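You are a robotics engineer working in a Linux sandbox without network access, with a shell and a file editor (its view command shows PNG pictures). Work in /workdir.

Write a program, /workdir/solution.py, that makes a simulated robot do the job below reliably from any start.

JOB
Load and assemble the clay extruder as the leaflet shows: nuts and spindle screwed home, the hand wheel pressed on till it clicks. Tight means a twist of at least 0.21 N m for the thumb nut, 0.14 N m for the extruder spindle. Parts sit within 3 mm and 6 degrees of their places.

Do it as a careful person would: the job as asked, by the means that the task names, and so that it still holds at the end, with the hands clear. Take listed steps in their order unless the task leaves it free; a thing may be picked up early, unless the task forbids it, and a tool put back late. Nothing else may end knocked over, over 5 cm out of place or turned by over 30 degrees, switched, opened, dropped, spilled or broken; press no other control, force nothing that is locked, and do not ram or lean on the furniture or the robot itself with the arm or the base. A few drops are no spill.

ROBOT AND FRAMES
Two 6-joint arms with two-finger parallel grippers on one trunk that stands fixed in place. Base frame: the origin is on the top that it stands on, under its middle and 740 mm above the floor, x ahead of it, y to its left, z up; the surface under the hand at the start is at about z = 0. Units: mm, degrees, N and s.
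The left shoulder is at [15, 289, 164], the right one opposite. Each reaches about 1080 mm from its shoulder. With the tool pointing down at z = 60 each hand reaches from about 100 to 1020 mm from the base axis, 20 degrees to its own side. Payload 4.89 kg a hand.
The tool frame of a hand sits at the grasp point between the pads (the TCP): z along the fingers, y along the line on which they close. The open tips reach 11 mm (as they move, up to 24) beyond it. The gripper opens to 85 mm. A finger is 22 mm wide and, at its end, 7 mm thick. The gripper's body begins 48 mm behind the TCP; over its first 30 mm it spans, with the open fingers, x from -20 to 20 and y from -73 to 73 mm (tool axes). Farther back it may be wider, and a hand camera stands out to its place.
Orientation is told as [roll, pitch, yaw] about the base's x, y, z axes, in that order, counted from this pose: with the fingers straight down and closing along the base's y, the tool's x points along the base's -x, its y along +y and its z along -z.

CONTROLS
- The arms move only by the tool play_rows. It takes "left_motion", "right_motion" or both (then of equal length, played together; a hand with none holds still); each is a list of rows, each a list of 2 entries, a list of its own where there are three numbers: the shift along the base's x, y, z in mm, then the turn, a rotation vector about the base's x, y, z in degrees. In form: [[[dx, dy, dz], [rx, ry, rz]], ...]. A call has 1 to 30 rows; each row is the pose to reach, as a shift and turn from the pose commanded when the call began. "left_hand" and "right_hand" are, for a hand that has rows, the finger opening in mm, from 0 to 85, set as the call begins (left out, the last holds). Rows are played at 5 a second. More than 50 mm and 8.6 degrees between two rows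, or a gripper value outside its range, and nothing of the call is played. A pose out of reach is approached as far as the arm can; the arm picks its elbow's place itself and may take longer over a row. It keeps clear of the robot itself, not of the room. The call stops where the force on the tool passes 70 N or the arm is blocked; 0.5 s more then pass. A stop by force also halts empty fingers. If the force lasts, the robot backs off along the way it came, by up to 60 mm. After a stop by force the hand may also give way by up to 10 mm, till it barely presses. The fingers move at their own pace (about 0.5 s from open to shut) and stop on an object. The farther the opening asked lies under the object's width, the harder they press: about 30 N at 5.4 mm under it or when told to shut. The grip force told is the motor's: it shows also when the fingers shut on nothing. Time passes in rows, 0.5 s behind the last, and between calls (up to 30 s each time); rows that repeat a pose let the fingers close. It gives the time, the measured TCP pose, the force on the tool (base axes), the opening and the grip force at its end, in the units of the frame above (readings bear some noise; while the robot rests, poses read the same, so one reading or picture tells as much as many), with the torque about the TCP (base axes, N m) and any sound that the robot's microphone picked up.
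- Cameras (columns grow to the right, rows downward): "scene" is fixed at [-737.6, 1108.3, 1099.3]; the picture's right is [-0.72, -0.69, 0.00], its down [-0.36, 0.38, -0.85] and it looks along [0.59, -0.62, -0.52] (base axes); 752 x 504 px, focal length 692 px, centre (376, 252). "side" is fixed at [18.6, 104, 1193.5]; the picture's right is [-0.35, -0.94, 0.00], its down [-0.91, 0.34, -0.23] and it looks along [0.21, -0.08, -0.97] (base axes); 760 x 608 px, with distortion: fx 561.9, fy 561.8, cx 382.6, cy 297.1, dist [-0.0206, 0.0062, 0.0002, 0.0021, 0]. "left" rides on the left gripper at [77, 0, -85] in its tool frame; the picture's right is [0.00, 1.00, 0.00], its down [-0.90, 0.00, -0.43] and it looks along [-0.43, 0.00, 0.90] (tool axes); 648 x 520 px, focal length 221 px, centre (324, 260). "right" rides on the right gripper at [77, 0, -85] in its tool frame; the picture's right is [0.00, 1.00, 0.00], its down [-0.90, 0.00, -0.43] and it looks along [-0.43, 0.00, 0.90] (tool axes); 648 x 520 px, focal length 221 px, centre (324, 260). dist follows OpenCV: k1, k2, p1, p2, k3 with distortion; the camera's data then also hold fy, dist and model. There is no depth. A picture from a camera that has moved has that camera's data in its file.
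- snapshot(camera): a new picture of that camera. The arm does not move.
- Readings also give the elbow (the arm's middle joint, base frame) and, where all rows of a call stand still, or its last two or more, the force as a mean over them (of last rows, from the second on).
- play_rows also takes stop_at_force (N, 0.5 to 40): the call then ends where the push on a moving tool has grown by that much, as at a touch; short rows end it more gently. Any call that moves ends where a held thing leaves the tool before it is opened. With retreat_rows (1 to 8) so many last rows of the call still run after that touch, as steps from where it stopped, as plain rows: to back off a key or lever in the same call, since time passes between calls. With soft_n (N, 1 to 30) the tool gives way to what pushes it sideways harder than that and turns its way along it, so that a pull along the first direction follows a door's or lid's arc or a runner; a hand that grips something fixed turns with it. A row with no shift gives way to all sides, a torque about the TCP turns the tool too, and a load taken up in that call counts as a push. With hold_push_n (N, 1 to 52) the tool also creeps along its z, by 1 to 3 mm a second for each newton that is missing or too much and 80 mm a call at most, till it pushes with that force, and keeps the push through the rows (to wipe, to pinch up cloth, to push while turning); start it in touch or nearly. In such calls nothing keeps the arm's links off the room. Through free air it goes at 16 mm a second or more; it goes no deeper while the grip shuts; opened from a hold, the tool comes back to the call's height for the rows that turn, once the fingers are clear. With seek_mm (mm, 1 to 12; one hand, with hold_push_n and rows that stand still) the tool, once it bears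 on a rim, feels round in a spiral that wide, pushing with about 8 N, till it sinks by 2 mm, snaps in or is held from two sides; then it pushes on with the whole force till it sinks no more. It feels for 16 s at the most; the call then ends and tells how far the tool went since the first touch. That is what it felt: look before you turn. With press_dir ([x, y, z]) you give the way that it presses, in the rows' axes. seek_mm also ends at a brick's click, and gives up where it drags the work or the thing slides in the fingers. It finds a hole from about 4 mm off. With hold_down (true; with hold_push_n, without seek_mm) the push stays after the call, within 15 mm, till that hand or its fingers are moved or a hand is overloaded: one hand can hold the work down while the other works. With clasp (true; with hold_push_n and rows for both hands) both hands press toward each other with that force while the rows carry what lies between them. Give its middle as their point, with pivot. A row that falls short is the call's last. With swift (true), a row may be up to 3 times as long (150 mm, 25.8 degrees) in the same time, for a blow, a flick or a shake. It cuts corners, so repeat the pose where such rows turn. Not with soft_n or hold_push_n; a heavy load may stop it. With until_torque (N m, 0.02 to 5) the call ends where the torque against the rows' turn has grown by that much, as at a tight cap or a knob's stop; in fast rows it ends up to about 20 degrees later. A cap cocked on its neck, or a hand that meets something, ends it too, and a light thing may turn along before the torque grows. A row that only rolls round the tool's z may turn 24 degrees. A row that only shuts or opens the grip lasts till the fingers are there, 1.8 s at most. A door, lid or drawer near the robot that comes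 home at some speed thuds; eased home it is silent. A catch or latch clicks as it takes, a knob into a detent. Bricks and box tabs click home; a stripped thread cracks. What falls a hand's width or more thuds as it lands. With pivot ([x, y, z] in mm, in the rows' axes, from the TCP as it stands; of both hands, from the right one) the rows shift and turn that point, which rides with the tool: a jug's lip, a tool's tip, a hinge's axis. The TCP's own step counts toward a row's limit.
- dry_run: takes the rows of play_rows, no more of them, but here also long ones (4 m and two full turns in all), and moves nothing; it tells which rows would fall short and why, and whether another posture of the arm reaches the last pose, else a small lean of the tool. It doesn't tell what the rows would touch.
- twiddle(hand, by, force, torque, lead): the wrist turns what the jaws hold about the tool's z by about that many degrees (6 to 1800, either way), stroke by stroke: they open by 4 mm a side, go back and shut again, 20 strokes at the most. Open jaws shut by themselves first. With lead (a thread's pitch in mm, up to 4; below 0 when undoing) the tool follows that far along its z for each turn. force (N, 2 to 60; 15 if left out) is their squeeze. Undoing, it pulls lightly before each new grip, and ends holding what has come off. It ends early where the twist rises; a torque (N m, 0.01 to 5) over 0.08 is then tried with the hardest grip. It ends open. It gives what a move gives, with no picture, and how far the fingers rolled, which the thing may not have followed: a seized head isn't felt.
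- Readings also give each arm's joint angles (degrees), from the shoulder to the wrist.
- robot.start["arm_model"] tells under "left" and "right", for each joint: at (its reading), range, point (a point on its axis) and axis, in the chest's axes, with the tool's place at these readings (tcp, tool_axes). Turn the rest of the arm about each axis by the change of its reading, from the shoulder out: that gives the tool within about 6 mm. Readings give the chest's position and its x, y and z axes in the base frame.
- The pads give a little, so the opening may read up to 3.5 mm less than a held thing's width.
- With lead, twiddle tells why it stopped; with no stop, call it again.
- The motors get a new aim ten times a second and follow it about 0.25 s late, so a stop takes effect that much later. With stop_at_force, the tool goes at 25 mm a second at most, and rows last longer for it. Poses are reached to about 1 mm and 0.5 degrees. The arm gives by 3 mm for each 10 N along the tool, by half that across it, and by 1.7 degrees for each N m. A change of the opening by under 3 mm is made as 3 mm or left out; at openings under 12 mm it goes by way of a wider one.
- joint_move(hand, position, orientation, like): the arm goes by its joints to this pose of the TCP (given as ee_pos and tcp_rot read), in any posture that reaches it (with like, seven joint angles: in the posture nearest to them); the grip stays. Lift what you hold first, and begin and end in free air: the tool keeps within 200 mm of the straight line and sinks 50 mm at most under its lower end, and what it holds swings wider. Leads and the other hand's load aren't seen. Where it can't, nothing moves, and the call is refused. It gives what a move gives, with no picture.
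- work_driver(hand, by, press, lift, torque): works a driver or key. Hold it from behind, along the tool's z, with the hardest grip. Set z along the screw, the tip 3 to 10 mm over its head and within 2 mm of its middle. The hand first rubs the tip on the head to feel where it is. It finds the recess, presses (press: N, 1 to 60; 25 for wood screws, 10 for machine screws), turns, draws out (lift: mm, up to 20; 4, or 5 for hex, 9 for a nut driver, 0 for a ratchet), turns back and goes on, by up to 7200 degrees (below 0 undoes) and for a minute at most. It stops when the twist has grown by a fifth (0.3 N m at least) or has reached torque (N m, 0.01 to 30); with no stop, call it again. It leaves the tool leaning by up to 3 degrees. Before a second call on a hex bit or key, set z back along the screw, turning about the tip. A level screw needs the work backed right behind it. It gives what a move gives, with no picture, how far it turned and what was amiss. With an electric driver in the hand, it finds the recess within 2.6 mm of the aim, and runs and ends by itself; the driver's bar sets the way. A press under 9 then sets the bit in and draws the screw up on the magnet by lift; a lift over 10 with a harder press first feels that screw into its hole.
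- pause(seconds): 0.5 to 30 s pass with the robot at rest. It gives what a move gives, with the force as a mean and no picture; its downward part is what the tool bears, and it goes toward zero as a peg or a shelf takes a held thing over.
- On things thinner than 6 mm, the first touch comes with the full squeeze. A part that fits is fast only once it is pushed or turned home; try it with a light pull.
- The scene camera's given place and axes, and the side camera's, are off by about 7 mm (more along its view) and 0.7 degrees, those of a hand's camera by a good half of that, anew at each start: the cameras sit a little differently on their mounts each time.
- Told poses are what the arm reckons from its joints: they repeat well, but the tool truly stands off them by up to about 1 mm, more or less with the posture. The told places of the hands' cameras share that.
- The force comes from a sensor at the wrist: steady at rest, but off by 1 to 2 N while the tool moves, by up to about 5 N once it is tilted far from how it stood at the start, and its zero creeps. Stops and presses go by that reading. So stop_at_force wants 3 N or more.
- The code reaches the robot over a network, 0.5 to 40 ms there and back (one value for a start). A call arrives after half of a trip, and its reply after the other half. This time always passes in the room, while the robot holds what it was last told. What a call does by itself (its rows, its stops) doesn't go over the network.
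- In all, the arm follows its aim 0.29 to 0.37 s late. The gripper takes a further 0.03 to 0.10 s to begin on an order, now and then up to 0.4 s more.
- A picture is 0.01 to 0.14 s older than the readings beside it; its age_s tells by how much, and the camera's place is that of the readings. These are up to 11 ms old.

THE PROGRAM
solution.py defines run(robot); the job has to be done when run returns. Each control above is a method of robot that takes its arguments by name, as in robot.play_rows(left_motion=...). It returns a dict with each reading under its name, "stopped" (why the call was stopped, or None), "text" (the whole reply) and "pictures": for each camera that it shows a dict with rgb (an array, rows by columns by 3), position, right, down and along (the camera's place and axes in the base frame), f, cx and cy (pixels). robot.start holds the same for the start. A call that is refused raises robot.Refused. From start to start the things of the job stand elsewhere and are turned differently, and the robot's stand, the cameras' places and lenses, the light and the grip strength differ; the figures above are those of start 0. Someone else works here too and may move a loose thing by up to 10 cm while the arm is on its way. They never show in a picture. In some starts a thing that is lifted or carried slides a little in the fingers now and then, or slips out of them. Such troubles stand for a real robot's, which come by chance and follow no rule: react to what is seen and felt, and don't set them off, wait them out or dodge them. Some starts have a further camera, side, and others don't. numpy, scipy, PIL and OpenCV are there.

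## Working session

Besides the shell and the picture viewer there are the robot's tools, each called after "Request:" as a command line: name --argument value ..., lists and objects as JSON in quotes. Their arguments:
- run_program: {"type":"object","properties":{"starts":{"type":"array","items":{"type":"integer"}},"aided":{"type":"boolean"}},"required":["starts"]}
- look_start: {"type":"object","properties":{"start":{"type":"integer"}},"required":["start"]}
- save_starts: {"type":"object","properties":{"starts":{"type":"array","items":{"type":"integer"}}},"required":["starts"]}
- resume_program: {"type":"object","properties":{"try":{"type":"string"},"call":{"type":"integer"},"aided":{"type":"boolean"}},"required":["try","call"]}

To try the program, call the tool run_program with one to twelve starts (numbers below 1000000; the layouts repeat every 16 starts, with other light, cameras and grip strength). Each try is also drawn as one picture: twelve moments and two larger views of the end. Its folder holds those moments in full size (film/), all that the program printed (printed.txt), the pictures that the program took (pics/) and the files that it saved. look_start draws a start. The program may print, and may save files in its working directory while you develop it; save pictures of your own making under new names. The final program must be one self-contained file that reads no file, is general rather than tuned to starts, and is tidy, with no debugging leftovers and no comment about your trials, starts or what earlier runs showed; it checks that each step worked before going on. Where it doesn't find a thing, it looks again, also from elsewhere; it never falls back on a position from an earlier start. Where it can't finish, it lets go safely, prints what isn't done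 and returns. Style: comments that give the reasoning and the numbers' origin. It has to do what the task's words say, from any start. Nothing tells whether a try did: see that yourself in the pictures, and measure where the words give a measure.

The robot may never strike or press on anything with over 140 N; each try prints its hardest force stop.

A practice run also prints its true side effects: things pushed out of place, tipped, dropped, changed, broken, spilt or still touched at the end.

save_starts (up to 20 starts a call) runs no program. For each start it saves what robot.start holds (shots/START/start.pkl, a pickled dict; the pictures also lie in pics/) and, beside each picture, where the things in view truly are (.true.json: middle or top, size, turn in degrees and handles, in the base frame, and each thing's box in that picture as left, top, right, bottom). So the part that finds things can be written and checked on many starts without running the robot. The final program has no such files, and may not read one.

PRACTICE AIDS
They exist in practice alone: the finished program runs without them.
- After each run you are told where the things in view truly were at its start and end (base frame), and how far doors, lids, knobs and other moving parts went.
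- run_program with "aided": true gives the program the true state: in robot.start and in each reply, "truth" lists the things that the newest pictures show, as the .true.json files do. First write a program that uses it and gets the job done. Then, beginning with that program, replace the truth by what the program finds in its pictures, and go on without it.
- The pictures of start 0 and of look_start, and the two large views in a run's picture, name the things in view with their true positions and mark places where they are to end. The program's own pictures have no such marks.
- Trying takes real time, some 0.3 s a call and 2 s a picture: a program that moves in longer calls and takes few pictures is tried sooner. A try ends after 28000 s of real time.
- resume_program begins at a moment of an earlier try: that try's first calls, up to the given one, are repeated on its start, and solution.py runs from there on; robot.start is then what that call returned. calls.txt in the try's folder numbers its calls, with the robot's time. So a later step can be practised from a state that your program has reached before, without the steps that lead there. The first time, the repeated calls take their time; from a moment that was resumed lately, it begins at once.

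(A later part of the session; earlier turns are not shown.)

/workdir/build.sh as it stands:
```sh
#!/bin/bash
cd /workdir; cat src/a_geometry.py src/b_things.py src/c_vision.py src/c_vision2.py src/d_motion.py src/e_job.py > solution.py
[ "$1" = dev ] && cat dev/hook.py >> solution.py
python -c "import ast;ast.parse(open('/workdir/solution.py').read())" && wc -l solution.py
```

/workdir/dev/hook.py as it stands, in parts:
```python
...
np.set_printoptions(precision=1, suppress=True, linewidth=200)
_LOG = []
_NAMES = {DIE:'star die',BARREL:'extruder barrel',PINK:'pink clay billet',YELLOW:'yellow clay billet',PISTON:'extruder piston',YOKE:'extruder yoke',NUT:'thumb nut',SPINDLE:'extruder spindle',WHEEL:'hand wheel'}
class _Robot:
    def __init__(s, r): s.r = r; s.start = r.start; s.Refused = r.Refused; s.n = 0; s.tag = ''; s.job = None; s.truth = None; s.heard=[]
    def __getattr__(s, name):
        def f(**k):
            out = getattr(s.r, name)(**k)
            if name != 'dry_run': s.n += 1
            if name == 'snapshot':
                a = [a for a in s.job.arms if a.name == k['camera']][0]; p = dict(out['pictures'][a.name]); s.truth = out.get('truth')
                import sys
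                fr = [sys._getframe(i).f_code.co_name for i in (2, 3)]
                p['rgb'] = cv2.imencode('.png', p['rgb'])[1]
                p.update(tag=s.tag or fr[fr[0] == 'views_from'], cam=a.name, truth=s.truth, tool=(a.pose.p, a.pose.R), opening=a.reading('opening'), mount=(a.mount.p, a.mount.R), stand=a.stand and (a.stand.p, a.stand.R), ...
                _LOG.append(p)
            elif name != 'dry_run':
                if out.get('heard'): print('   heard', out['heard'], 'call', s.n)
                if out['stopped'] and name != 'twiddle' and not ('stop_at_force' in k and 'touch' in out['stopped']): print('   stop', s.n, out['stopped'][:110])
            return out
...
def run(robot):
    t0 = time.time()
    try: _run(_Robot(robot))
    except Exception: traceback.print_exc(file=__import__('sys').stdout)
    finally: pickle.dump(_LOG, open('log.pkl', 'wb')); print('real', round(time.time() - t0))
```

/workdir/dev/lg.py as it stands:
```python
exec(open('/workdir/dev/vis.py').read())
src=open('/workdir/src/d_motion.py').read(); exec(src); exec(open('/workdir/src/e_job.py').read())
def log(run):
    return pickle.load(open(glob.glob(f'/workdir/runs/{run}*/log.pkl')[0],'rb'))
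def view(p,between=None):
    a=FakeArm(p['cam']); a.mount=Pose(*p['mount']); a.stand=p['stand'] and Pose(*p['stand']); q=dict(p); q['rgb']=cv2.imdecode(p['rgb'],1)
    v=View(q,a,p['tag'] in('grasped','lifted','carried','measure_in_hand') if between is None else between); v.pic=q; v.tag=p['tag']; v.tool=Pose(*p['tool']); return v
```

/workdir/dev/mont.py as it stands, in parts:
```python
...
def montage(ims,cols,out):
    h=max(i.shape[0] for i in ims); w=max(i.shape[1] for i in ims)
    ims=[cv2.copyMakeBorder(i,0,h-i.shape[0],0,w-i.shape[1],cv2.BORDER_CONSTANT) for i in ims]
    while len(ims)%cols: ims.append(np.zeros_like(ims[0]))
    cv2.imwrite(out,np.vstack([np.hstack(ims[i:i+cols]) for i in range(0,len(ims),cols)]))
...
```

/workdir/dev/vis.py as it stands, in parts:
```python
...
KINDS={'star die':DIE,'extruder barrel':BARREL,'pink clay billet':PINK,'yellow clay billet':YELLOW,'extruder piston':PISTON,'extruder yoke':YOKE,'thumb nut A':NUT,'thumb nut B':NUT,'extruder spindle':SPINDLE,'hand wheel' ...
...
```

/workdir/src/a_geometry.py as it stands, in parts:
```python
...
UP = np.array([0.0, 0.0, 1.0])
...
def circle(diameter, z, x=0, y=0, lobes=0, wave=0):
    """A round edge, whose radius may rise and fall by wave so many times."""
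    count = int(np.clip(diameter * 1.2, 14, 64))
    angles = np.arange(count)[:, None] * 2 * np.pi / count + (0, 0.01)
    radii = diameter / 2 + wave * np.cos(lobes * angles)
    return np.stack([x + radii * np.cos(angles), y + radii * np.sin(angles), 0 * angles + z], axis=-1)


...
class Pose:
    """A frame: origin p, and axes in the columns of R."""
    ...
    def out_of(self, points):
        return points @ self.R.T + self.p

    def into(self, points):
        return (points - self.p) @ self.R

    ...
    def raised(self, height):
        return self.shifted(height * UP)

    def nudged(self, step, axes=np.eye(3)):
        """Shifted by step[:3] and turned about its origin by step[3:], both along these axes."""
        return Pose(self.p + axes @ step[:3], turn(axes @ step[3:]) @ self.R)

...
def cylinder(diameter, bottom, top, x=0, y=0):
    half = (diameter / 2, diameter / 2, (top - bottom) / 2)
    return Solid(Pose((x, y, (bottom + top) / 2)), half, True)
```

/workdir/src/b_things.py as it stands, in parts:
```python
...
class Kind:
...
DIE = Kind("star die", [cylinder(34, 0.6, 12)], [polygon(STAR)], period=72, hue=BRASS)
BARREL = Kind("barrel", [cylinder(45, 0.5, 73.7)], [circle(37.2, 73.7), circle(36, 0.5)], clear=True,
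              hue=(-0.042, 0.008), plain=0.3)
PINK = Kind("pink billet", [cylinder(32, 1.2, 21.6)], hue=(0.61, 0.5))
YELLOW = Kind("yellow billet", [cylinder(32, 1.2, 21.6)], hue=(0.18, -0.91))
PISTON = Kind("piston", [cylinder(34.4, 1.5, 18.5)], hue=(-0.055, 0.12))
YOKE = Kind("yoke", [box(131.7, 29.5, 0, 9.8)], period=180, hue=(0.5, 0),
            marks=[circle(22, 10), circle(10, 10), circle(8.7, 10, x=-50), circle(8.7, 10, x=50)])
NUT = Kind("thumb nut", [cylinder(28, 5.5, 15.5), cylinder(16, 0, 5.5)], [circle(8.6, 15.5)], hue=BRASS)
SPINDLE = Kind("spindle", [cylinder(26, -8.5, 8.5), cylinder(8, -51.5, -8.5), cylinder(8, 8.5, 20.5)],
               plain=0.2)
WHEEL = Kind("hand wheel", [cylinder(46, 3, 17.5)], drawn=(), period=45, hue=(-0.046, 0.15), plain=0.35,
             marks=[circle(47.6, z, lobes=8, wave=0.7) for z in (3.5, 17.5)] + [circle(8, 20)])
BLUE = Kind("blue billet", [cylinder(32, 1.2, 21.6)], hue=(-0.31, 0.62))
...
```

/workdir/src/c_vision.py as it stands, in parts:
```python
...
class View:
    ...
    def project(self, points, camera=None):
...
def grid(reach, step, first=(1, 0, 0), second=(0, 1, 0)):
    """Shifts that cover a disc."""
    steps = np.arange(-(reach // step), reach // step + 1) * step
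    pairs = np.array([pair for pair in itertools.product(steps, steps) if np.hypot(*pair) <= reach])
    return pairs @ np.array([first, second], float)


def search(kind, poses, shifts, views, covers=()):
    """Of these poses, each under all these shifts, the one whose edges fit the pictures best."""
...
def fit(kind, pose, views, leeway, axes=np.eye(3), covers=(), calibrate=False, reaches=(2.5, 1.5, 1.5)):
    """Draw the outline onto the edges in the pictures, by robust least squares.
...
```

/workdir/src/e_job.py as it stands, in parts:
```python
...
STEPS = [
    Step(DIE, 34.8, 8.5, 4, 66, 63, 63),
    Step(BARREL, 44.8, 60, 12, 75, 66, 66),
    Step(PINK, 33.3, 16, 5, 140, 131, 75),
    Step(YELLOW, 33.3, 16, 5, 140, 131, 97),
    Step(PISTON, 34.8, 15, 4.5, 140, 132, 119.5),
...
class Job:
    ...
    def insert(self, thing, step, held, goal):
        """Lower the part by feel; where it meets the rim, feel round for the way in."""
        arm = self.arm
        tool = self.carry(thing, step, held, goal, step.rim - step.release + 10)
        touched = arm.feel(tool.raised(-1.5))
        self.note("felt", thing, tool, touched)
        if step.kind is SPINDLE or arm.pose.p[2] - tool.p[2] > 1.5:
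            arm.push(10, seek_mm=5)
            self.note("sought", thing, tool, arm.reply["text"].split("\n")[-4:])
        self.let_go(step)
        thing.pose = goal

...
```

View /workdir/tmp/a.png

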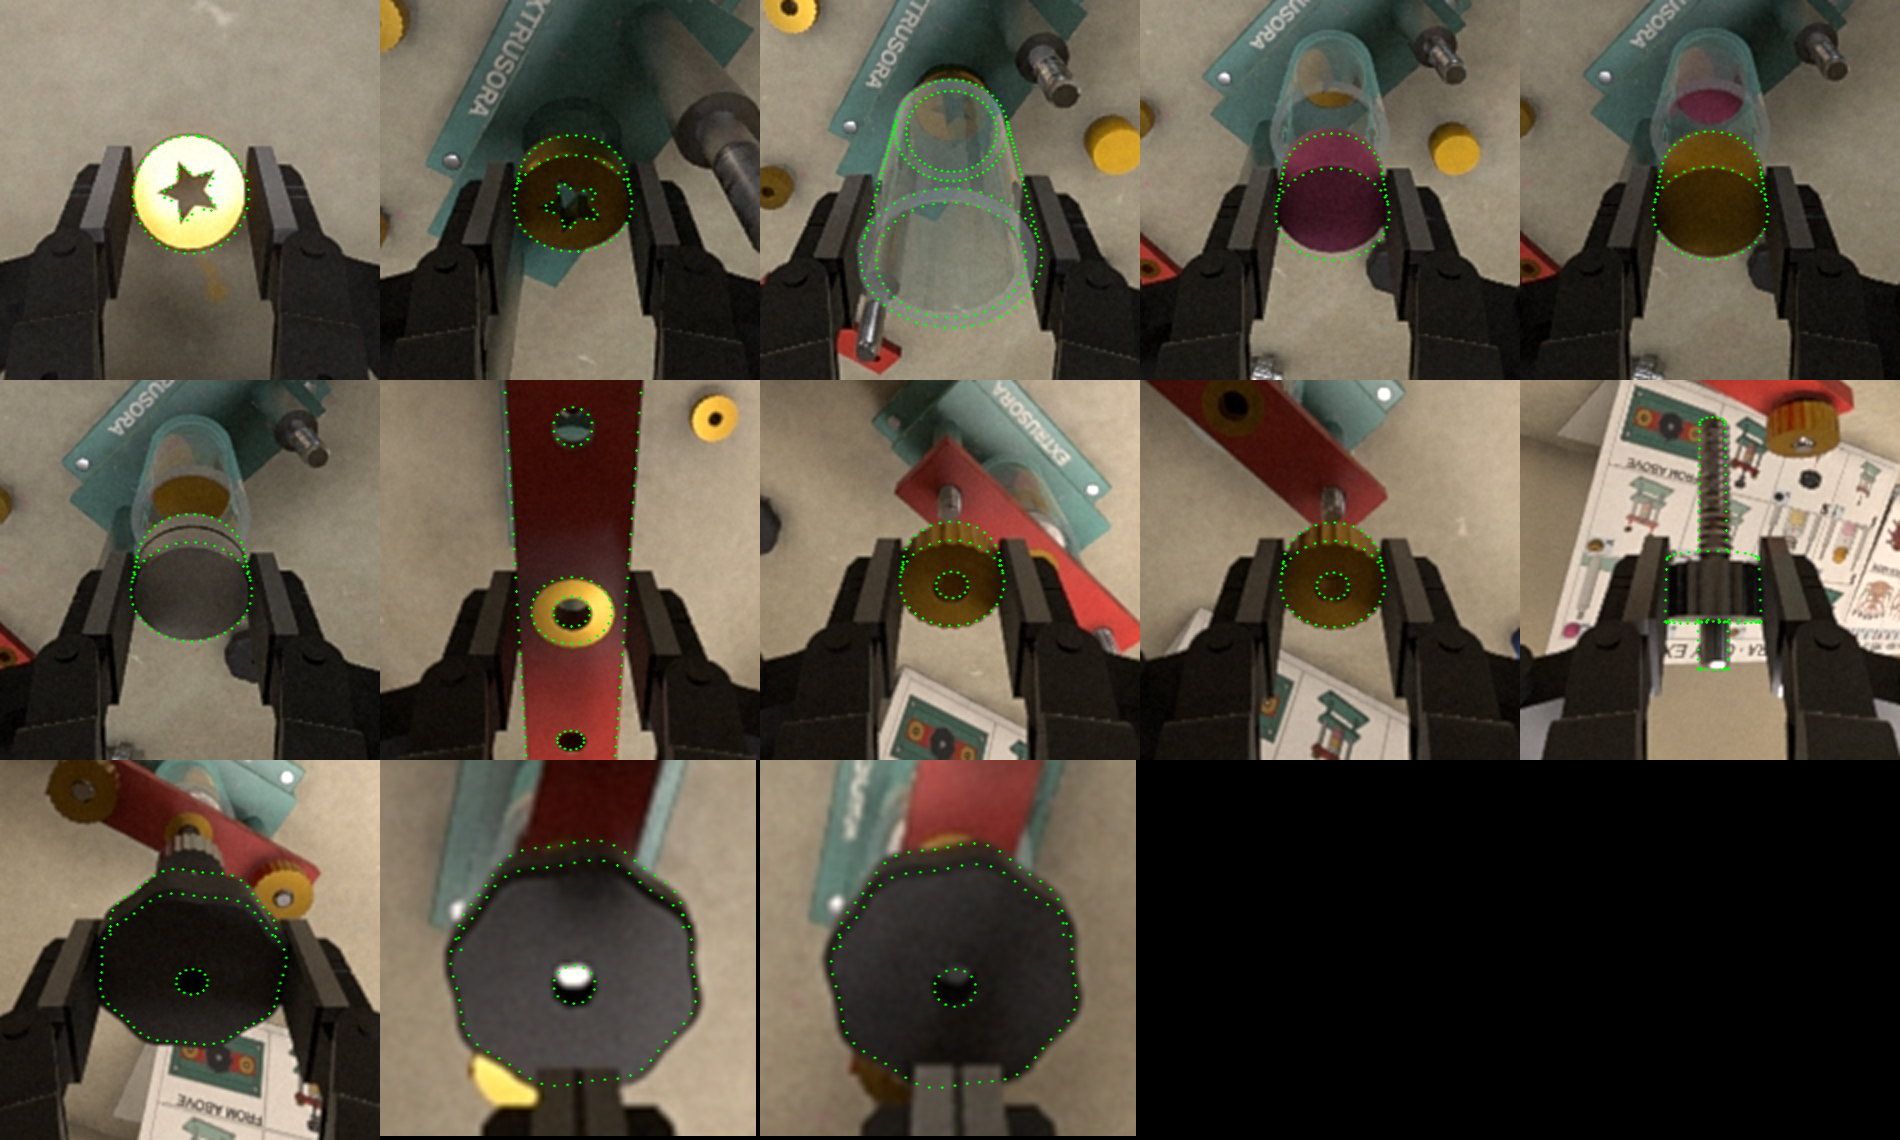

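```bash
cd /workdir; cat > dev/t_wheel.py <<'E'
exec(open('/workdir/dev/lg.py').read())
L=log('016'); V=[view(p) for p in L if p['tag']=='inspect' and p['step']==9][2:]; H=[view(p) for p in L if p['tag']=='grasped' and p['step']==9]
for d in (47.6,48.4,49):
  for wv in (0.7,1.0):
    for z0,z1 in ((3.5,17.5),(3.5,19.5),(6,19.5),(8,19.5),(1,19.5)):
        K=Kind('w',[cylinder(d-2,z0-.4,z1)],drawn=(),period=45,marks=[circle(d,z,lobes=8,wave=wv) for z in (z0,z1)]+[circle(8,20)])
        s=V[0].arm.stand.raised(199); p,q=fit(K,s,V,(2,2,2,0,0,4))
        h=H[0]; p0=h.tool@Pose(*h.pic['extra']); p2,q2=fit(K,p0,H,(2,2,2,0,0,4))
        print(d,wv,z0,z1,s.into(p.p),round(q,2),(p2.p-p0.p)@h.tool.R,round(q2,2))
E
python dev/t_wheel.py | sort -k9 | awk '{print}' | head -40
cat > dev/t_in2.py <<'E'
exec(open('/workdir/dev/lg.py').read())
MID={DIE:6,BARREL:37,PINK:11,YELLOW:11,PISTON:9.5,YOKE:5,NUT:8,SPINDLE:-15.5,WHEEL:10}
for p in log(sys.argv[1]):
    if p['tag'] in('grasped','carried'):
        v=view(p); K=STEPS[p['step']].kind; p0=v.tool@Pose(*p['extra'])
        ax=v.tool.R
        p1=search(K,[p0.nudged([0,0,0,0,a,0],ax) for a in range(-12,13,3)],grid(8,0.7,ax[:,0],ax[:,2])+3*ax[:,2],[v])
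        p2,q=fit(K,p1,[v],(2,0.7,3,0,3,1*(K is YOKE)),axes=ax)
        p3,q3=fit(K,p0,[v],(2,0.7,3,0,3,1*(K is YOKE)),axes=ax,reaches=(5,4,2.5,1.5,1.5))
        t=min([t for t in p['truth'] if KINDS.get(t['name'],NUT if 'nut' in t['name'] else None) is K],key=lambda t:np.linalg.norm(t['centre']-p0.p))
        f=lambda q:np.r_[(q.out_of(MID[K]*UP)-p0.out_of(MID[K]*UP))@ax,(Rotation.from_matrix(q.R@p0.R.T).as_rotvec(degrees=True)@ax)[1]].round(1)
        print(K.name[:6],p['tag'][:4],'true',((t['centre']-p0.out_of(MID[K]*UP))@ax).round(1),t['tilt']-round(p0.tilt),'| s',f(p2),round(q,2),'| f',f(p3),round(q3,2))
E
python dev/t_in2.py 016
```

```text
49 0.7 1 19.5 [-0.22  0.48 -0.4 ] 0.44 [ 0.18 -0.42  0.98] 0.4
48.4 1.0 3.5 19.5 [-0.24  0.41  0.7 ] 0.51 [-1.5  -0.21  2.02] 0.51
49 1.0 8 19.5 [-0.26  0.42 -0.6 ] 0.56 [ 0.75 -0.21  0.43] 0.47
49 1.0 1 19.5 [-0.18  0.45 -0.36] 0.44 [ 0.12 -0.32  1.05] 0.39
48.4 1.0 8 19.5 [-0.29  0.49 -0.04] 0.47 [ 0.13 -0.23  0.69] 0.4
48.4 0.7 3.5 17.5 [-0.25  0.33  1.73] 0.5 [ 0.13 -0.32 -1.26] 0.44
49 0.7 3.5 17.5 [-0.29  0.41  1.22] 0.54 [ 0.17 -0.27 -0.93] 0.43
47.6 0.7 3.5 17.5 [-0.07  0.08  2.36] 0.41 [ 0.49 -0.42 -1.98] 0.43
47.6 1.0 3.5 17.5 [-0.25  0.28  2.67] 0.41 [ 0.64 -0.36 -2.12] 0.45
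49 1.0 3.5 17.5 [-0.27  0.42  1.28] 0.53 [ 0.71 -0.2  -1.41] 0.45
47.6 1.0 6 19.5 [-0.21  0.5   1.05] 0.46 [ 0.82 -0.25 -0.34] 0.48
48.4 1.0 6 19.5 [-0.24  0.46  0.28] 0.53 [-0.05 -0.23  0.85] 0.48
48.4 1.0 3.5 17.5 [-0.26  0.37  1.84] 0.5 [-0.05 -0.25 -1.1 ] 0.46
48.4 0.7 6 19.5 [-0.22  0.4   0.16] 0.53 [-0.07 -0.33  0.86] 0.44
49 0.7 6 19.5 [-0.27  0.39 -0.36] 0.56 [-0.25 -0.2   1.3 ] 0.47
49 1.0 6 19.5 [-0.26  0.4  -0.28] 0.55 [-0.42 -0.2   1.44] 0.49
47.6 0.7 6 19.5 [-0.12  0.47  1.02] 0.45 [-0.54 -0.22  0.85] 0.44
47.6 1.0 8 19.5 [0.06 0.47 1.32] 0.43 [-0.61 -0.17  0.92] 0.47
47.6 1.0 3.5 19.5 [-0.24  0.47  1.21] 0.53 [-0.74 -0.09  1.05] 0.54
48.4 0.7 8 19.5 [-0.2   0.44 -0.11] 0.48 [-0.86 -0.46  1.52] 0.43
49 0.7 3.5 19.5 [-0.17  0.42 -0.23] 0.49 [-0.96 -0.18  1.9 ] 0.4
47.6 0.7 3.5 19.5 [-0.19  0.47  1.22] 0.53 [-1.04 -0.1   1.29] 0.51
48.4 1.0 1 19.5 [-0.07  0.36  0.71] 0.44 [-1.23 -0.21  1.79] 0.41
47.6 0.7 8 19.5 [0.2  0.44 1.38] 0.43 [-1.24 -0.    1.49] 0.51
49 1.0 3.5 19.5 [-0.19  0.39 -0.18] 0.48 [-1.4  -0.2   2.32] 0.41
48.4 0.7 1 19.5 [0.02 0.31 0.85] 0.44 [-1.46 -0.26  2.05] 0.41
48.4 0.7 3.5 19.5 [-0.18  0.35  0.66] 0.51 [-1.5  -0.35  2.08] 0.48
47.6 0.7 1 19.5 [-0.19  0.39  1.84] 0.54 [-1.56  0.04  1.78] 0.52
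47.6 1.0 1 19.5 [-0.26  0.43  1.72] 0.53 [-1.59  0.02  1.78] 0.48
49 0.7 8 19.5 [-0.26  0.41 -0.69] 0.58 [1.04 0.01 0.05] 0.46
star d gras true [0.2 0.2 0.1] 0 | s [-1.1 -0.4  1.1 -9.8] 0.95 | f [-0.6 -0.4  1.8  0.2] 0.94
star d carr true [-2.  -0.2  2.6] 4 | s [-3.7 -0.4  4.6 -8.9] 0.96 | f [-2.9 -0.4  4.7  0.4] 0.89
star d gras true [-1.2 -0.1  0. ] 0 | s [-1.9 -0.5  3.1  0.9] 0.65 | f [-0.2 -0.4  1.1  2.4] 0.7
star d carr true [-1.1 -0.2 -0.3] 0 | s [-0.6 -0.5  1.   2.5] 0.57 | f [ 0.5 -0.5 -0.2  2.9] 0.6
barrel gras true [-0.4 -0.3  0. ] 0 | s [ 0.1 -0.7 -0.  -0.1] 0.51 | f [ 0.1 -0.7 -0.  -0.1] 0.51
barrel carr true [-0.3 -0.6 -0.3] 0 | s [-0.7 -1.   2.2  0.5] 0.47 | f [ 0.1 -1.   0.  -0. ] 0.53
pink b gras true [-0.7 -0.   0. ] 0 | s [  2.1  -0.1  -1.5 -12.3] 0.6 | f [-0.3 -0.4  0.9  2.9] 0.66
pink b carr true [-0.8 -0.5  3. ] 0 | s [-0.5 -0.4  3.9  3.5] 0.76 | f [-0.  -0.3  3.2  3.6] 0.76
yellow gras true [-1.1  0.8  0. ] 0 | s [-1.3 -0.1  1.7  2.8] 0.58 | f [-0.8 -0.1  1.   2.9] 0.59
yellow carr true [-1.3  1.   0.9] 0 | s [-1.2  0.1  2.5  3.4] 0.7 | f [-0.7  0.2  1.8  3.3] 0.71
piston gras true [-0.8  0.5 -0.5] 0 | s [-6.6  0.2  6.8 -2.5] 0.6 | f [-0.4 -0.1  0.5 -0.8] 0.61
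piston carr true [-0.9  0.2 -0.2] 0 | s [  0.1  -0.1   1.  -11.3] 0.66 | f [-0.6 -0.2  0.7  4. ] 0.52
yoke gras true [-0.6 -0.1  0. ] 0 | s [ 0.1  0.  -1.3  0.5] 0.86 | f [ 0.1  0.  -1.3  0.5] 0.86
yoke carr true [-0.6 -0.3 -0.1] 0 | s [-0.8  0.3 -0.1  0. ] 0.85 | f [-0.5  0.3 -0.5  0.2] 0.84
thumb  gras true [-0.6 -0.3  0. ] 1 | s [-1.  -0.7  0.2 -1. ] 0.59 | f [-0.3 -0.7 -0.6 -0.3] 0.6
thumb  carr true [-0.9 -0.5  0.2] 1 | s [-2.4 -0.3  1.9 -2.2] 0.46 | f [-0.4 -0.3 -0.5  0.8] 0.53
thumb  gras true [-0.1  0.1  0. ] 0 | s [-1.   0.2  0.4 -0.4] 0.63 | f [-0.3  0.2 -0.4  0.5] 0.66
thumb  carr true [-0.2  0.1  0.5] 0 | s [-0.7  0.1  0.1  1.2] 0.55 | f [-0.5  0.1 -0.2  0.9] 0.55
spindl gras true [0.9 0.8 0.1] -1 | s [-0.4  0.7  3.4  2.8] 0.41 | f [0.6 0.6 2.2 2.5] 0.4
spindl carr true [ 0.6 -0.2 -0.1] 1 | s [-2.   0.5  5.1  3.1] 0.45 | f [ 0.   0.7  1.2 -0.7] 0.38
hand w gras true [ 0.9 -0.1 -0. ] 1 | s [-0.6  0.  -0.1 -5.1] 0.48 | f [ 0.6 -0.1 -1.3 -3.5] 0.46
hand w carr true [ 0.6  0.1 -0.1] 1 | s [ 0.4 -0.1 -1.1 -4.2] 0.46 | f [ 0.8 -0.  -1.5 -3.6] 0.46
```

```bash
cd /workdir; python - <<'E'
s=open('src/b_things.py').read()
s=s.replace('[cylinder(46, 3, 17.5)]','[cylinder(47, 6.5, 19.5)]').replace('circle(47.6, z, lobes=8, wave=0.7) for z in (3.5, 17.5)','circle(49, z, lobes=8, wave=0.8) for z in (7, 19.5)')
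open('src/b_things.py','w').write(s)
s=open('dev/hook.py').read()
s=s.replace("if name != 'dry_run': s.n += 1","s.n += 1")
s=s.replace("""not ('stop_at_force' in k and 'touch' in out['stopped']): print('   stop', s.n, out['stopped'][:110])""","""'changed by as much' not in out['stopped']: print('   stop', s.n, out['stopped'].split('): ')[-1][:110])""")
s=s.replace("_LOG = []\n","""_LOG = []
import builtins, re
_F = []
def print(*a, **k):
    t = re.sub(r'array|np.float64|[(),\\']', '', ' '.join(map(str, a))); t = re.sub(r'\\[ +', '[', re.sub(r'(?<=\\S)  +', ' ', t))
    if not _F: _F.append(open('trace.txt', 'w'))
    _F[0].write(t + '\\n'); _F[0].flush()
    if t.startswith(('Trying', 'Stopped', 'The ', 'real', 'Traceback')): builtins.print(t[:1500])
""")
s=s.replace("traceback.print_exc(file=__import__('sys').stdout)","print(traceback.format_exc())")
open('dev/hook.py','w').write(s)
s=open('src/e_job.py').read()
s=s.replace('''arm.reply["text"].split("\\n")[-4:]''','''[v for k, v in arm.reply.items() if "first touch" in k]''')
open('src/e_job.py','w').write(s)
E
./build.sh dev
```

```text
1236 solution.py
```

Request:
run_program --starts '[16,17,19,27,29,31]' --aided true

```text
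start 16: the program ran to its end; ended at 1503 s after 961 calls; force stops 0; side effects: none; picture: runs/017_start16/film.png
truly, at the start (base frame, mm): star die middle [95.0, 28.0, 6.0], turned 18.0 degrees; extruder barrel middle [429.0, 5.0, 37.0], turned -76.0 degrees; pink clay billet middle [293.0, 327.0, 11.0], turned -26.0 degrees; yellow clay billet middle [316.0, 74.0, 11.0], turned 41.0 degrees; extruder piston middle [339.0, -209.0, 10.0], turned 179.0 degrees; extruder yoke middle [496.0, -122.0, 5.0], turned 176.0 degrees; thumb nut middle [235.0, -247.0, 8.0], turned -174.0 degrees; thumb nut middle [403.0, -519.0, 8.0], turned 71.0 degrees; extruder spindle middle [154.0, -136.0, 11.0], turned 167.0 degrees; hand wheel middle [401.0, -296.0, 10.0], turned 28.0 degrees; leaflet middle [603.0, 189.0, 133.0], turned -97.0 degrees
truly, at the end (base frame, mm): star die middle [315.0, -85.0, 69.0], turned -91.0 degrees; extruder barrel middle [314.0, -85.0, 103.0], turned -106.0 degrees; pink clay billet middle [221.0, 300.0, 11.0], turned -82.0 degrees; yellow clay billet middle [314.0, -85.0, 86.0], turned -59.0 degrees; extruder piston middle [314.0, -85.0, 107.0], turned -158.0 degrees; extruder yoke middle [315.0, -85.0, 145.0], turned -90.0 degrees; thumb nut middle [315.0, -135.0, 158.0], turned -177.0 degrees; thumb nut middle [315.0, -35.0, 158.0], turned 145.0 degrees; extruder spindle middle [315.0, -85.0, 175.0], turned -158.0 degrees; hand wheel middle [315.0, -85.0, 209.0], turned 48.0 degrees; spindle rest middle [295.0, -420.0, 12.0], turned -90.0 degrees; blue clay billet middle [335.0, 240.0, 11.0], turned -90.0 degrees; leaflet middle [603.0, 189.0, 133.0], turned -97.0 degrees; clay flower middle [265.0, 732.0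, 29.0], turned -90.0 degrees
Trying again: the pink billet cant be taken the right way.
Trying again: the pink billet isnt where it was seen.
Trying again: the pink billet isnt where it was seen.
Trying again: the pink billet cant be taken the right way.
The extruder is loaded and assembled.
real 691

start 17: the program ran to its end; ended at 1336 s after 731 calls; force stops 0; side effects: none; picture: runs/017_start17/film.png
truly, at the start (base frame, mm): star die middle [135.0, 109.0, 6.0], turned 43.0 degrees; extruder barrel middle [370.0, -101.0, 37.0], turned 169.0 degrees; pink clay billet middle [185.0, 275.0, 11.0], turned 106.0 degrees; yellow clay billet middle [286.0, -171.0, 11.0], turned -37.0 degrees; extruder piston middle [275.0, -290.0, 10.0], turned -117.0 degrees; extruder yoke middle [454.0, -181.0, 5.0], turned -67.0 degrees; thumb nut middle [86.0, -50.0, 8.0], turned 162.0 degrees; thumb nut middle [154.0, 1.0, 8.0], turned -163.0 degrees; extruder spindle middle [-3.0, -233.0, 11.0], turned -157.0 degrees; hand wheel middle [188.0, -457.0, 10.0], turned 94.0 degrees; leaflet middle [470.0, 302.0, 133.0], turned -106.0 degrees; blue clay billet middle [285.0, 290.0, 11.0], turned -90.0 degrees
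truly, at the end (base frame, mm): star die middle [265.0, -34.0, 69.0], turned -17.0 degrees; extruder barrel middle [265.0, -34.0, 103.0], turned -160.0 degrees; pink clay billet middle [265.0, -34.0, 86.0], turned 5.0 degrees; yellow clay billet middle [265.0, -34.0, 108.0], turned 29.0 degrees; extruder piston middle [264.0, -34.0, 129.0], turned -25.0 degrees; extruder yoke middle [265.0, -35.0, 145.0], turned 90.0 degrees; thumb nut middle [265.0, 15.0, 158.0], turned 113.0 degrees; thumb nut middle [265.0, -85.0, 158.0], turned 1.0 degrees; extruder spindle middle [265.0, -35.0, 175.0], turned -136.0 degrees; hand wheel middle [265.0, -35.0, 209.0], turned 178.0 degrees; leaflet middle [470.0, 302.0, 133.0], turned -106.0 degrees; spindle rest middle [245.0, -370.0, 12.0], turned -90.0 degrees; blue clay billet middle [285.0, 290.0, 11.0], turned -90.0 degrees
The extruder is loaded and assembled.
real 595

start 19: the program ran to its end; ended at 1300 s after 777 calls; force stops 0; side effects: none; picture: runs/017_start19/film.png
truly, at the start (base frame, mm): star die middle [305.0, 232.0, 6.0], turned 70.0 degrees; extruder barrel middle [31.0, 144.0, 37.0], turned 110.0 degrees; pink clay billet middle [196.0, 208.0, 11.0], turned 90.0 degrees; yellow clay billet middle [326.0, 70.0, 11.0], turned -114.0 degrees; extruder piston middle [95.0, 13.0, 10.0], turned 117.0 degrees; extruder yoke middle [379.0, -112.0, 5.0], turned -145.0 degrees; thumb nut middle [353.0, -414.0, 8.0], turned 16.0 degrees; thumb nut middle [195.0, -111.0, 8.0], turned 73.0 degrees; extruder spindle middle [106.0, -196.0, 11.0], turned -157.0 degrees; hand wheel middle [263.0, -256.0, 10.0], turned -93.0 degrees; leaflet middle [498.0, 286.0, 133.0], turned -96.0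 degrees
truly, at the end (base frame, mm): star die middle [215.0, 15.0, 69.0], turned 126.0 degrees; extruder barrel middle [215.0, 15.0, 103.0], turned 111.0 degrees; pink clay billet middle [214.0, 16.0, 86.0], turned 42.0 degrees; yellow clay billet middle [216.0, 16.0, 108.0], turned -165.0 degrees; extruder piston middle [215.0, 15.0, 129.0], turned -15.0 degrees; extruder yoke middle [215.0, 15.0, 145.0], turned -90.0 degrees; thumb nut middle [215.0, 65.0, 158.0], turned 86.0 degrees; thumb nut middle [215.0, -35.0, 158.0], turned 156.0 degrees; extruder spindle middle [215.0, 15.0, 175.0], turned 155.0 degrees; hand wheel middle [215.0, 15.0, 209.0], turned -45.0 degrees; leaflet middle [498.0, 286.0, 133.0], turned -96.0 degrees; blue clay billet middle [235.0, 340.0, 11.0], turned -90.0 degrees; spindle rest middle [195.0, -320.0, 12.0], turned -90.0 degrees
The extruder is loaded and assembled.
real 590

start 27: the program ran to its end; ended at 276 s after 202 calls; force stops 0; side effects: none; picture: runs/017_start27/film.png
truly, at the start (base frame, mm): star die middle [178.0, 396.0, 6.0], turned -25.0 degrees; extruder barrel middle [-7.0, 156.0, 37.0], turned -9.0 degrees; pink clay billet middle [70.0, 104.0, 11.0], turned -120.0 degrees; yellow clay billet middle [250.0, 214.0, 11.0], turned -41.0 degrees; extruder piston middle [181.0, 144.0, 10.0], turned -172.0 degrees; extruder yoke middle [408.0, -40.0, 5.0], turned -7.0 degrees; thumb nut middle [400.0, -339.0, 8.0], turned -78.0 degrees; thumb nut middle [245.0, -412.0, 8.0], turned -102.0 degrees; extruder spindle middle [241.0, -210.0, 11.0], turned -39.0 degrees; hand wheel middle [190.0, -116.0, 10.0], turned -86.0 degrees; leaflet middle [473.0, 243.0, 133.0], turned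 -87.0 degrees; blue clay billet middle [285.0, 340.0, 11.0], turned -90.0 degrees
truly, at the end (base frame, mm): star die middle [359.0, -160.0, 6.0], turned -77.0 degrees; extruder barrel middle [-7.0, 156.0, 37.0], turned -9.0 degrees; pink clay billet middle [70.0, 104.0, 11.0], turned -120.0 degrees; yellow clay billet middle [250.0, 214.0, 11.0], turned -41.0 degrees; extruder piston middle [181.0, 144.0, 10.0], turned -172.0 degrees; extruder yoke middle [408.0, -40.0, 5.0], turned -7.0 degrees; thumb nut middle [400.0, -339.0, 8.0], turned -78.0 degrees; thumb nut middle [245.0, -412.0, 8.0], turned -102.0 degrees; extruder spindle middle [241.0, -210.0, 11.0], turned -39.0 degrees; hand wheel middle [190.0, -116.0, 10.0], turned -86.0 degrees; spindle rest middle [245.0, -320.0, 12.0], turned -90.0 degrees
Trying again: the left hand finds no free way.
Stopped: the stand cant be looked at. Not done: star die barrel pink billet yellow billet piston yoke thumb nut thumb nut spindle hand wheel.
Traceback most recent call last:
  File "solution.py" line 1234 in run
    try: _run_Robotrobot
         ~~~~^^^^^^^^^^^^^^^
  File "solution.py" line 1177 in run
    job.park
    ~~~~~~~~^^
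  File "solution.py" line 826 in park
    self.arm.travelself.arm.rolled400 430 * self.arm.side 330 0 self.obstacles
    ~~~~~~~~~~~~~~~^^^^^^^^^^^^^^^^^^^^^^^^^^^^^^^^^^^^^^^^^^^^^^^^^^^^^^^^^^^^^^^^^^^^^^^
  File "solution.py" line 713 in travel
    raise NoWayf"the {self.name} hand finds no free way"
<run_path>.NoWay: the left hand finds no free way

real 219

start 29: the program ran to its end; ended at 1432 s after 852 calls; force stops 0; side effects: none; picture: runs/017_start29/film.png
truly, at the start (base frame, mm): star die middle [187.0, 70.0, 6.0], turned 53.0 degrees; extruder barrel middle [385.0, 148.0, 37.0], turned 134.0 degrees; pink clay billet middle [168.0, 234.0, 11.0], turned 9.0 degrees; yellow clay billet middle [274.0, 171.0, 11.0], turned -94.0 degrees; extruder piston middle [145.0, -85.0, 10.0], turned 74.0 degrees; extruder yoke middle [283.0, -207.0, 5.0], turned -88.0 degrees; thumb nut middle [431.0, -256.0, 8.0], turned 3.0 degrees; thumb nut middle [186.0, -7.0, 8.0], turned 121.0 degrees; extruder spindle middle [528.0, -156.0, 11.0], turned 40.0 degrees; hand wheel middle [54.0, -173.0, 10.0], turned 89.0 degrees; leaflet middle [542.0, 204.0, 133.0], turned -91.0 degrees; blue clay billet middle [335.0, 340.0, 11.0], turned -90.0 degrees
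truly, at the end (base frame, mm): star die middle [314.0, 15.0, 69.0], turned 58.0 degrees; extruder barrel middle [314.0, 14.0, 103.0], turned 90.0 degrees; pink clay billet middle [314.0, 14.0, 86.0], turned -19.0 degrees; yellow clay billet middle [314.0, 14.0, 108.0], turned -106.0 degrees; extruder piston middle [314.0, 14.0, 129.0], turned 44.0 degrees; extruder yoke middle [314.0, 16.0, 145.0], turned -90.0 degrees; thumb nut middle [315.0, 65.0, 158.0], turned 34.0 degrees; thumb nut middle [315.0, -35.0, 158.0], turned 88.0 degrees; extruder spindle middle [314.0, 16.0, 175.0], turned -113.0 degrees; hand wheel middle [315.0, 16.0, 209.0], turned -134.0 degrees; blue clay billet middle [335.0, 340.0, 11.0], turned -90.0 degrees; spindle rest middle [295.0, -320.0, 12.0], turned -90.0 degrees; leaflet middle [542.0, 204.0, 133.0], turned -91.0 degrees; ribbon die middle [235.0, 235.0, 6.0], turned -90.0 degrees
Trying again: the right hand was stopped on its way: stopped in row 9 right hand: the held thing left the tool; the commanded pose is now the measured one.
Stopped: the hand wheel doesnt go home. Not done: hand wheel.
real 645

start 31: the program ran to its end; ended at 1618 s after 1034 calls; force stops 0; side effects: none; picture: runs/017_start31/film.png
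truly, at the start (base frame, mm): star die middle [59.0, 75.0, 6.0], turned 171.0 degrees; extruder barrel middle [247.0, 97.0, 37.0], turned 97.0 degrees; pink clay billet middle [282.0, 183.0, 11.0], turned 172.0 degrees; yellow clay billet middle [390.0, -14.0, 11.0], turned -87.0 degrees; extruder piston middle [227.0, -273.0, 10.0], turned 153.0 degrees; extruder yoke middle [525.0, -175.0, 5.0], turned -163.0 degrees; thumb nut middle [264.0, -157.0, 8.0], turned -130.0 degrees; thumb nut middle [338.0, -178.0, 8.0], turned -9.0 degrees; extruder spindle middle [328.0, -110.0, 13.0], turned -83.0 degrees; hand wheel middle [427.0, -80.0, 10.0], turned -171.0 degrees; leaflet middle [449.0, 288.0, 133.0], turned -89.0 degrees
truly, at the end (base frame, mm): star die middle [265.0, -35.0, 69.0], turned 133.0 degrees; extruder barrel middle [266.0, -34.0, 103.0], turned 81.0 degrees; pink clay billet middle [267.0, -34.0, 86.0], turned 62.0 degrees; yellow clay billet middle [266.0, -35.0, 108.0], turned -175.0 degrees; extruder piston middle [265.0, -34.0, 129.0], turned -165.0 degrees; extruder yoke middle [265.0, -35.0, 145.0], turned -90.0 degrees; thumb nut middle [265.0, -85.0, 158.0], turned 21.0 degrees; thumb nut middle [265.0, 15.0, 158.0], turned 7.0 degrees; extruder spindle middle [184.0, -30.0, 11.0], turned -83.0 degrees; hand wheel middle [427.0, -80.0, 10.0], turned -171.0 degrees; leaflet middle [449.0, 288.0, 133.0], turned -89.0 degrees; spindle rest middle [245.0, -370.0, 12.0], turned -90.0 degrees; blue clay billet middle [285.0, 290.0, 11.0], turned -90.0 degrees
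Trying again: no hand can take the spindle where it is.
Trying again: the spindle isnt where it was seen.
Trying again: no hand can take the spindle where it is.
Trying again: no hand can take the spindle where it is.
Trying again: no hand can take the spindle where it is.
Trying again: the fingers didnt get the spindle.
Trying again: no hand can take the spindle where it is.
Stopped: the spindle doesnt go home. Not done: spindle hand wheel.
real 770
```

```bash
cd /workdir; echo == 16; grep -E "pink|Trying|stop|heard" runs/017_start16/trace.txt | grep -v lifted | cut -c1-150 | head -40; echo == 27; cut -c1-150 runs/017_start27/trace.txt | head -12; echo == 29; tail -32 runs/017_start29/trace.txt | cut -c1-150; echo == 31; grep -A40 -m1 "spindl" runs/017_start31/trace.txt | cut -c1-150
```

```text
== 16
 233 l pink b grasped [293.8 327. 34.5] lean 20 op 33.2 21.4 err [-0.1 1.1 -0. ] tilt 0 0
 239 l pink b carried lean 20 op 33.2 21.3 err [0.2 1.4 0.1] tilt 0 0
 259 l pink b grasped [221.5 300.1 35.3] lean 20 op 32.8 21.2 err [-0.1 0. -0. ] tilt 0 0
 265 l pink b carried lean 20 op 32.8 21.1 err [-0.5 -0.1 -0.3] tilt 0 0
 285 l pink b grasped [221.1 298.8 34.8] lean 20 op 32.8 21.4 err [-0.2 -0.1 -0.1] tilt 0 0
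 291 l pink b carried lean 21 op 32.8 21.3 err [-0. -0.3 -0. ] tilt 0 0
 311 l pink b grasped [221.7 298.8 34.4] lean 20 op 32.8 21.6 err [-0. 0.3 -0. ] tilt 0 0
 317 l pink b carried lean 20 op 32.8 21.9 err [0.1 0.4 -0.1] tilt 0 0
Trying again: the pink billet cant be taken the right way.
 325 l pink b trouble
 336 l pink b inspected [4. 0.6 -5.3 -0.5 0.9 -0. ] [-95.6 385.7 11. ] 0
Trying again: the pink billet isnt where it was seen.
 351 r pink b trouble
 362 r pink b inspected [0.8 -6.2 -2.8 -0.3 -0.9 0. ] [-95.1 385. 11. ] 0
Trying again: the pink billet isnt where it was seen.
 369 r pink b trouble
 379 r pink b inspected None [-95.1 385. 11. ] 0
 445 l pink b grasped [221. 299.1 35.3] lean 20 op 32.8 21.2 err [0.3 -0.4 0.1] tilt 0 0
 451 l pink b carried lean 20 op 32.8 21.0 err [0.2 -0.1 0.2] tilt 0 0
 471 l pink b grasped [221.2 299.2 35.1] lean 20 op 32.8 21.6 err [-0.1 -0.5 -0. ] tilt 0 0
 477 l pink b carried lean 20 op 32.8 21.1 err [-0.2 0. -0.7] tilt 0 0
 497 l pink b grasped [221.1 299.1 34.8] lean 20 op 32.8 21.3 err [-0.3 -0.5 -0.1] tilt 0 0
 503 l pink b carried lean 20 op 32.8 21.2 err [-0.2 0.5 0.4] tilt 0 0
 523 l pink b grasped [222.2 298.7 34.8] lean 20 op 32.8 21.3 err [0.1 -0.3 0. ] tilt 0 0
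 529 l pink b carried lean 20 op 32.8 21.3 err [-0.1 -0.4 -0.2] tilt 0 0
Trying again: the pink billet cant be taken the right way.
 537 l pink b trouble
 548 l pink b inspected [1.4 0.1 -1. 0.9 0.5 -0. ] [-93.6 385.7 11. ] 0
   stop 930 it sank and bears again or is held from two sides; the commanded pose is now the measured one
   heard snap call 948
== 27
 185 l star d grasped [186.6 395.3 27.3] lean 35 op 35.1 16.2 err [0.8 -1.3 0.6] tilt 0 0
 187 l star d lifted lean 35 op 35.1 15.9 err [0.5 -1.2 0.6] tilt 0 0
 192 l star d carried lean 35 op 34.8 15.8 err [0.4 -0.7 1.5] tilt 1 0
Trying again: the left hand finds no free way.
 200 l star d trouble
Stopped: the stand cant be looked at. Not done: star die barrel pink billet yellow billet piston yoke thumb nut thumb nut spindle hand wheel.
Traceback most recent call last:
  File "solution.py" line 1234 in run
    try: _run_Robotrobot
         ~~~~^^^^^^^^^^^^^^^
  File "solution.py" line 1177 in run
    job.park
== 29
 533 r spindl twiddled [-0.8 1.7 -8.6] F [-0.5 -0.1 0.1] the twist at the wrist rose to the torque asked for
 543 r spindl inspected [-0.8 1.1 1.3 -0.2 0.4 0. ] [-0.6 2.2 175. ] 0
 562 r hand w grasped [54.6 -174.5 26.1] lean 20 op 49.7 16.7 err [-1.2 -0.1 -0.4] tilt 0 0
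 564 r hand w lifted lean 20 op 49.7 16.0 err [-0.7 -0.5 -0.4] tilt 0 0
   stop 567 the held thing left the tool; the commanded pose is now the measured one
Trying again: the right hand was stopped on its way: stopped in row 9 right hand: the held thing left the tool; the commanded pose is now the measured
 567 r hand w trouble
 578 r hand w inspected None [-140.6 -225.8 10. ] 180
 696 r hand w grasped [173.5 -214. 26.7] lean 20 op 50.0 16.3 err [-1.4 -0.4 -0.5] tilt 180 0
 698 r hand w lifted lean 20 op 50.0 16.1 err [-1.3 -0.6 -1. ] tilt 180 0
 702 r hand w carried lean 20 op 50.0 16.5 err [-1. -0.2 -1. ] tilt 180 0
 724 r hand w grasped [360. -182. 25.1] lean 0 op 49.7 17.0 err [-1.9 -0.8 -0. ] tilt 180 0
 726 r hand w lifted lean 0 op 49.7 16.8 err [-2.3 -0.5 0.5] tilt 180 0
 731 r hand w carried lean 1 op 49.1 15.1 err [-2. -0.4 0.4] tilt 180 0
 737 r hand w felt [-0.2 -0.5 11. ] F [-1.1 0.3 0.6] True
   stop 738 it sank and bears again or is held from two sides; the commanded pose is now the measured one
 738 r hand w sought [-1.2 0.7 -1.3] F [-0.5 0.1 1.8] [[-1.0 1.1 -12.2]]
 749 r hand w inspected [0.3 1.3 -1.3 0.9 -0.7 1.6] [0.4 2.2 209. ] 180
 756 r hand w pressed [0.3 0.5 1.1] F [-3.9 -1.2 33.6] None
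 765 r hand w inspected [-0.2 0.9 -1.7 -0. 0.1 0.8] [0.4 2.2 209. ] 180
 772 r hand w pressed [0.2 0.1 1.9] F [-5.7 -5.1 33.9] None
 781 r hand w inspected [-0.3 1.1 -2. 0.3 -0. 4. ] [0.4 2.2 209. ] 180
 788 r hand w pressed [0.3 0.4 1.9] F [-5.8 -5.1 36.3] None
 797 r hand w inspected [-1. 1. -0.9 -0.3 1.3 1.4] [0.4 2.2 209. ] 180
 804 r hand w pressed [0.4 0.2 0.7] F [-6.7 -6.2 35.7] None
 814 r hand w inspected [-1. 1.2 -1.3 0.3 1.1 1. ] [0.4 2.2 209. ] 180
 821 r hand w pressed [0.1 0. 1.3] F [-5.8 -5.4 35.6] None
 831 r hand w inspected [0.2 1.6 -1.2 0.9 -0.7 0.6] [0.4 2.2 209. ] 180
 838 r hand w pressed [0.9 -0.1 1.2] F [-6.2 -5.7 36.1] None
 848 r hand w inspected [0.2 1.3 -0.9 0.1 -0.6 1.1] [0.4 2.2 209. ] 180
Stopped: the hand wheel doesnt go home. Not done: hand wheel.
real 645
== 31
 538 r spindl grasped [351.2 -105. 29.6] lean 34 op 25.6 21.0 err [5.2 0.1 0.6] tilt 90 81
 540 r spindl lifted lean 34 op 25.6 21.5 err [4.5 0.8 1. ] tilt 90 81
 545 r spindl carried lean 47 op 25.6 21.7 err [5.6 0.3 1.4] tilt 9 0
 551 r spindl felt [0.4 0.3 5.3] F [-1.0 -0.1 0.8] True
   stop 552 it sank and bears again or is held from two sides; the commanded pose is now the measured one
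 552 r spindl sought [-12.3 2.2 -31.6] F [-2.0 0.1 1.2] [[-12.3 1.8 -36.8]]
 563 r spindl inspected None [-81.4 4.2 11. ] 80
Trying again: no hand can take the spindle where it is.
 624 r spindl trouble
 634 r spindl inspected None [-81.4 4.2 11. ] 80
Trying again: the spindle isnt where it was seen.
 697 l spindl trouble
 710 l spindl inspected None [-82.1 4.1 11. ] 80
Trying again: no hand can take the spindle where it is.
 771 l spindl trouble
 781 l spindl inspected None [-82.1 4.1 11. ] 80
Trying again: no hand can take the spindle where it is.
 842 l spindl trouble
 852 l spindl inspected None [-82.1 4.1 11. ] 80
Trying again: no hand can take the spindle where it is.
 913 l spindl trouble
 923 l spindl inspected [-6.2 1.4 11.2 -0.5 1.7 -0. ] [-82.1 4.1 11. ] 80
Trying again: the fingers didnt get the spindle.
 948 l spindl trouble
 959 l spindl inspected None [-82.1 4.1 11. ] 80
Trying again: no hand can take the spindle where it is.
1020 l spindl trouble
1030 l spindl inspected None [-82.1 4.1 11. ] 80
Stopped: the spindle doesnt go home. Not done: spindle hand wheel.
real 770
```

```bash
cd /workdir; cat > dev/t_in.py <<'E'
exec(open('/workdir/dev/lg.py').read())
ims=[]
def crop(v,pt,half,k):
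    c=np.clip(v.project(np.array(pt,float)).astype(int),half,(648-half,520-half)); o=c-half
    return up(bgr(v.pic)[o[1]:o[1]+2*half,o[0]:o[0]+2*half],k)
L=log('017_start29')
for p in L:
    if p['n']>690 and p['tag'] in('locate','grasped'):
        v=view(p); t=[t for t in p['truth'] if 'wheel' in t['name']][0]; ims.append(crop(v,t['centre'],63,3))
L=log('017_start31')
for p in L:
    if p['step']==8 and p['tag'] in('locate','grasped','carried') and p['n']<700:
        v=view(p); t=[t for t in p['truth'] if 'spindle' in t['name'] and 'rest' not in t['name']]
        if t: ims.append(crop(v,t[0]['centre'],95,2))
v=view([p for p in L if p['tag']=='survey' and p['n']>570][1]); ims.append(crop(v,(184,-30,11),95,2))
montage(ims,5,'tmp/a.png')
L=log('017_start27'); p=L[-1]; print(p['tag'],p['n'],p['tool'])
E
python dev/t_in.py; sed -n 188,202p runs/017_start27/calls.txt | paste -s
```

```text
carried 193 (array([ 365.1, -166.2,   57.3]), array([[-0.57,  0.71, -0.41],
       [ 0.59,  0.7 ,  0.4 ],
       [ 0.57, -0.01, -0.82]]))
188 256.1 s snapshot	189 256.1 s dry_run	190 257.6 s play_rows	191 261.4 s play_rows	192 263.1 s play_rows	193 263.1 s snapshot	194 264.6 s play_rows	195 265.4 s play_rows	196 266.3 s play_rows	197 267.1 s play_rows	198 269.6 s play_rows	199 271.1 s play_rows	200 272.9 s play_rows	201 274.2 s play_rows	202 276.1 s play_rows
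```

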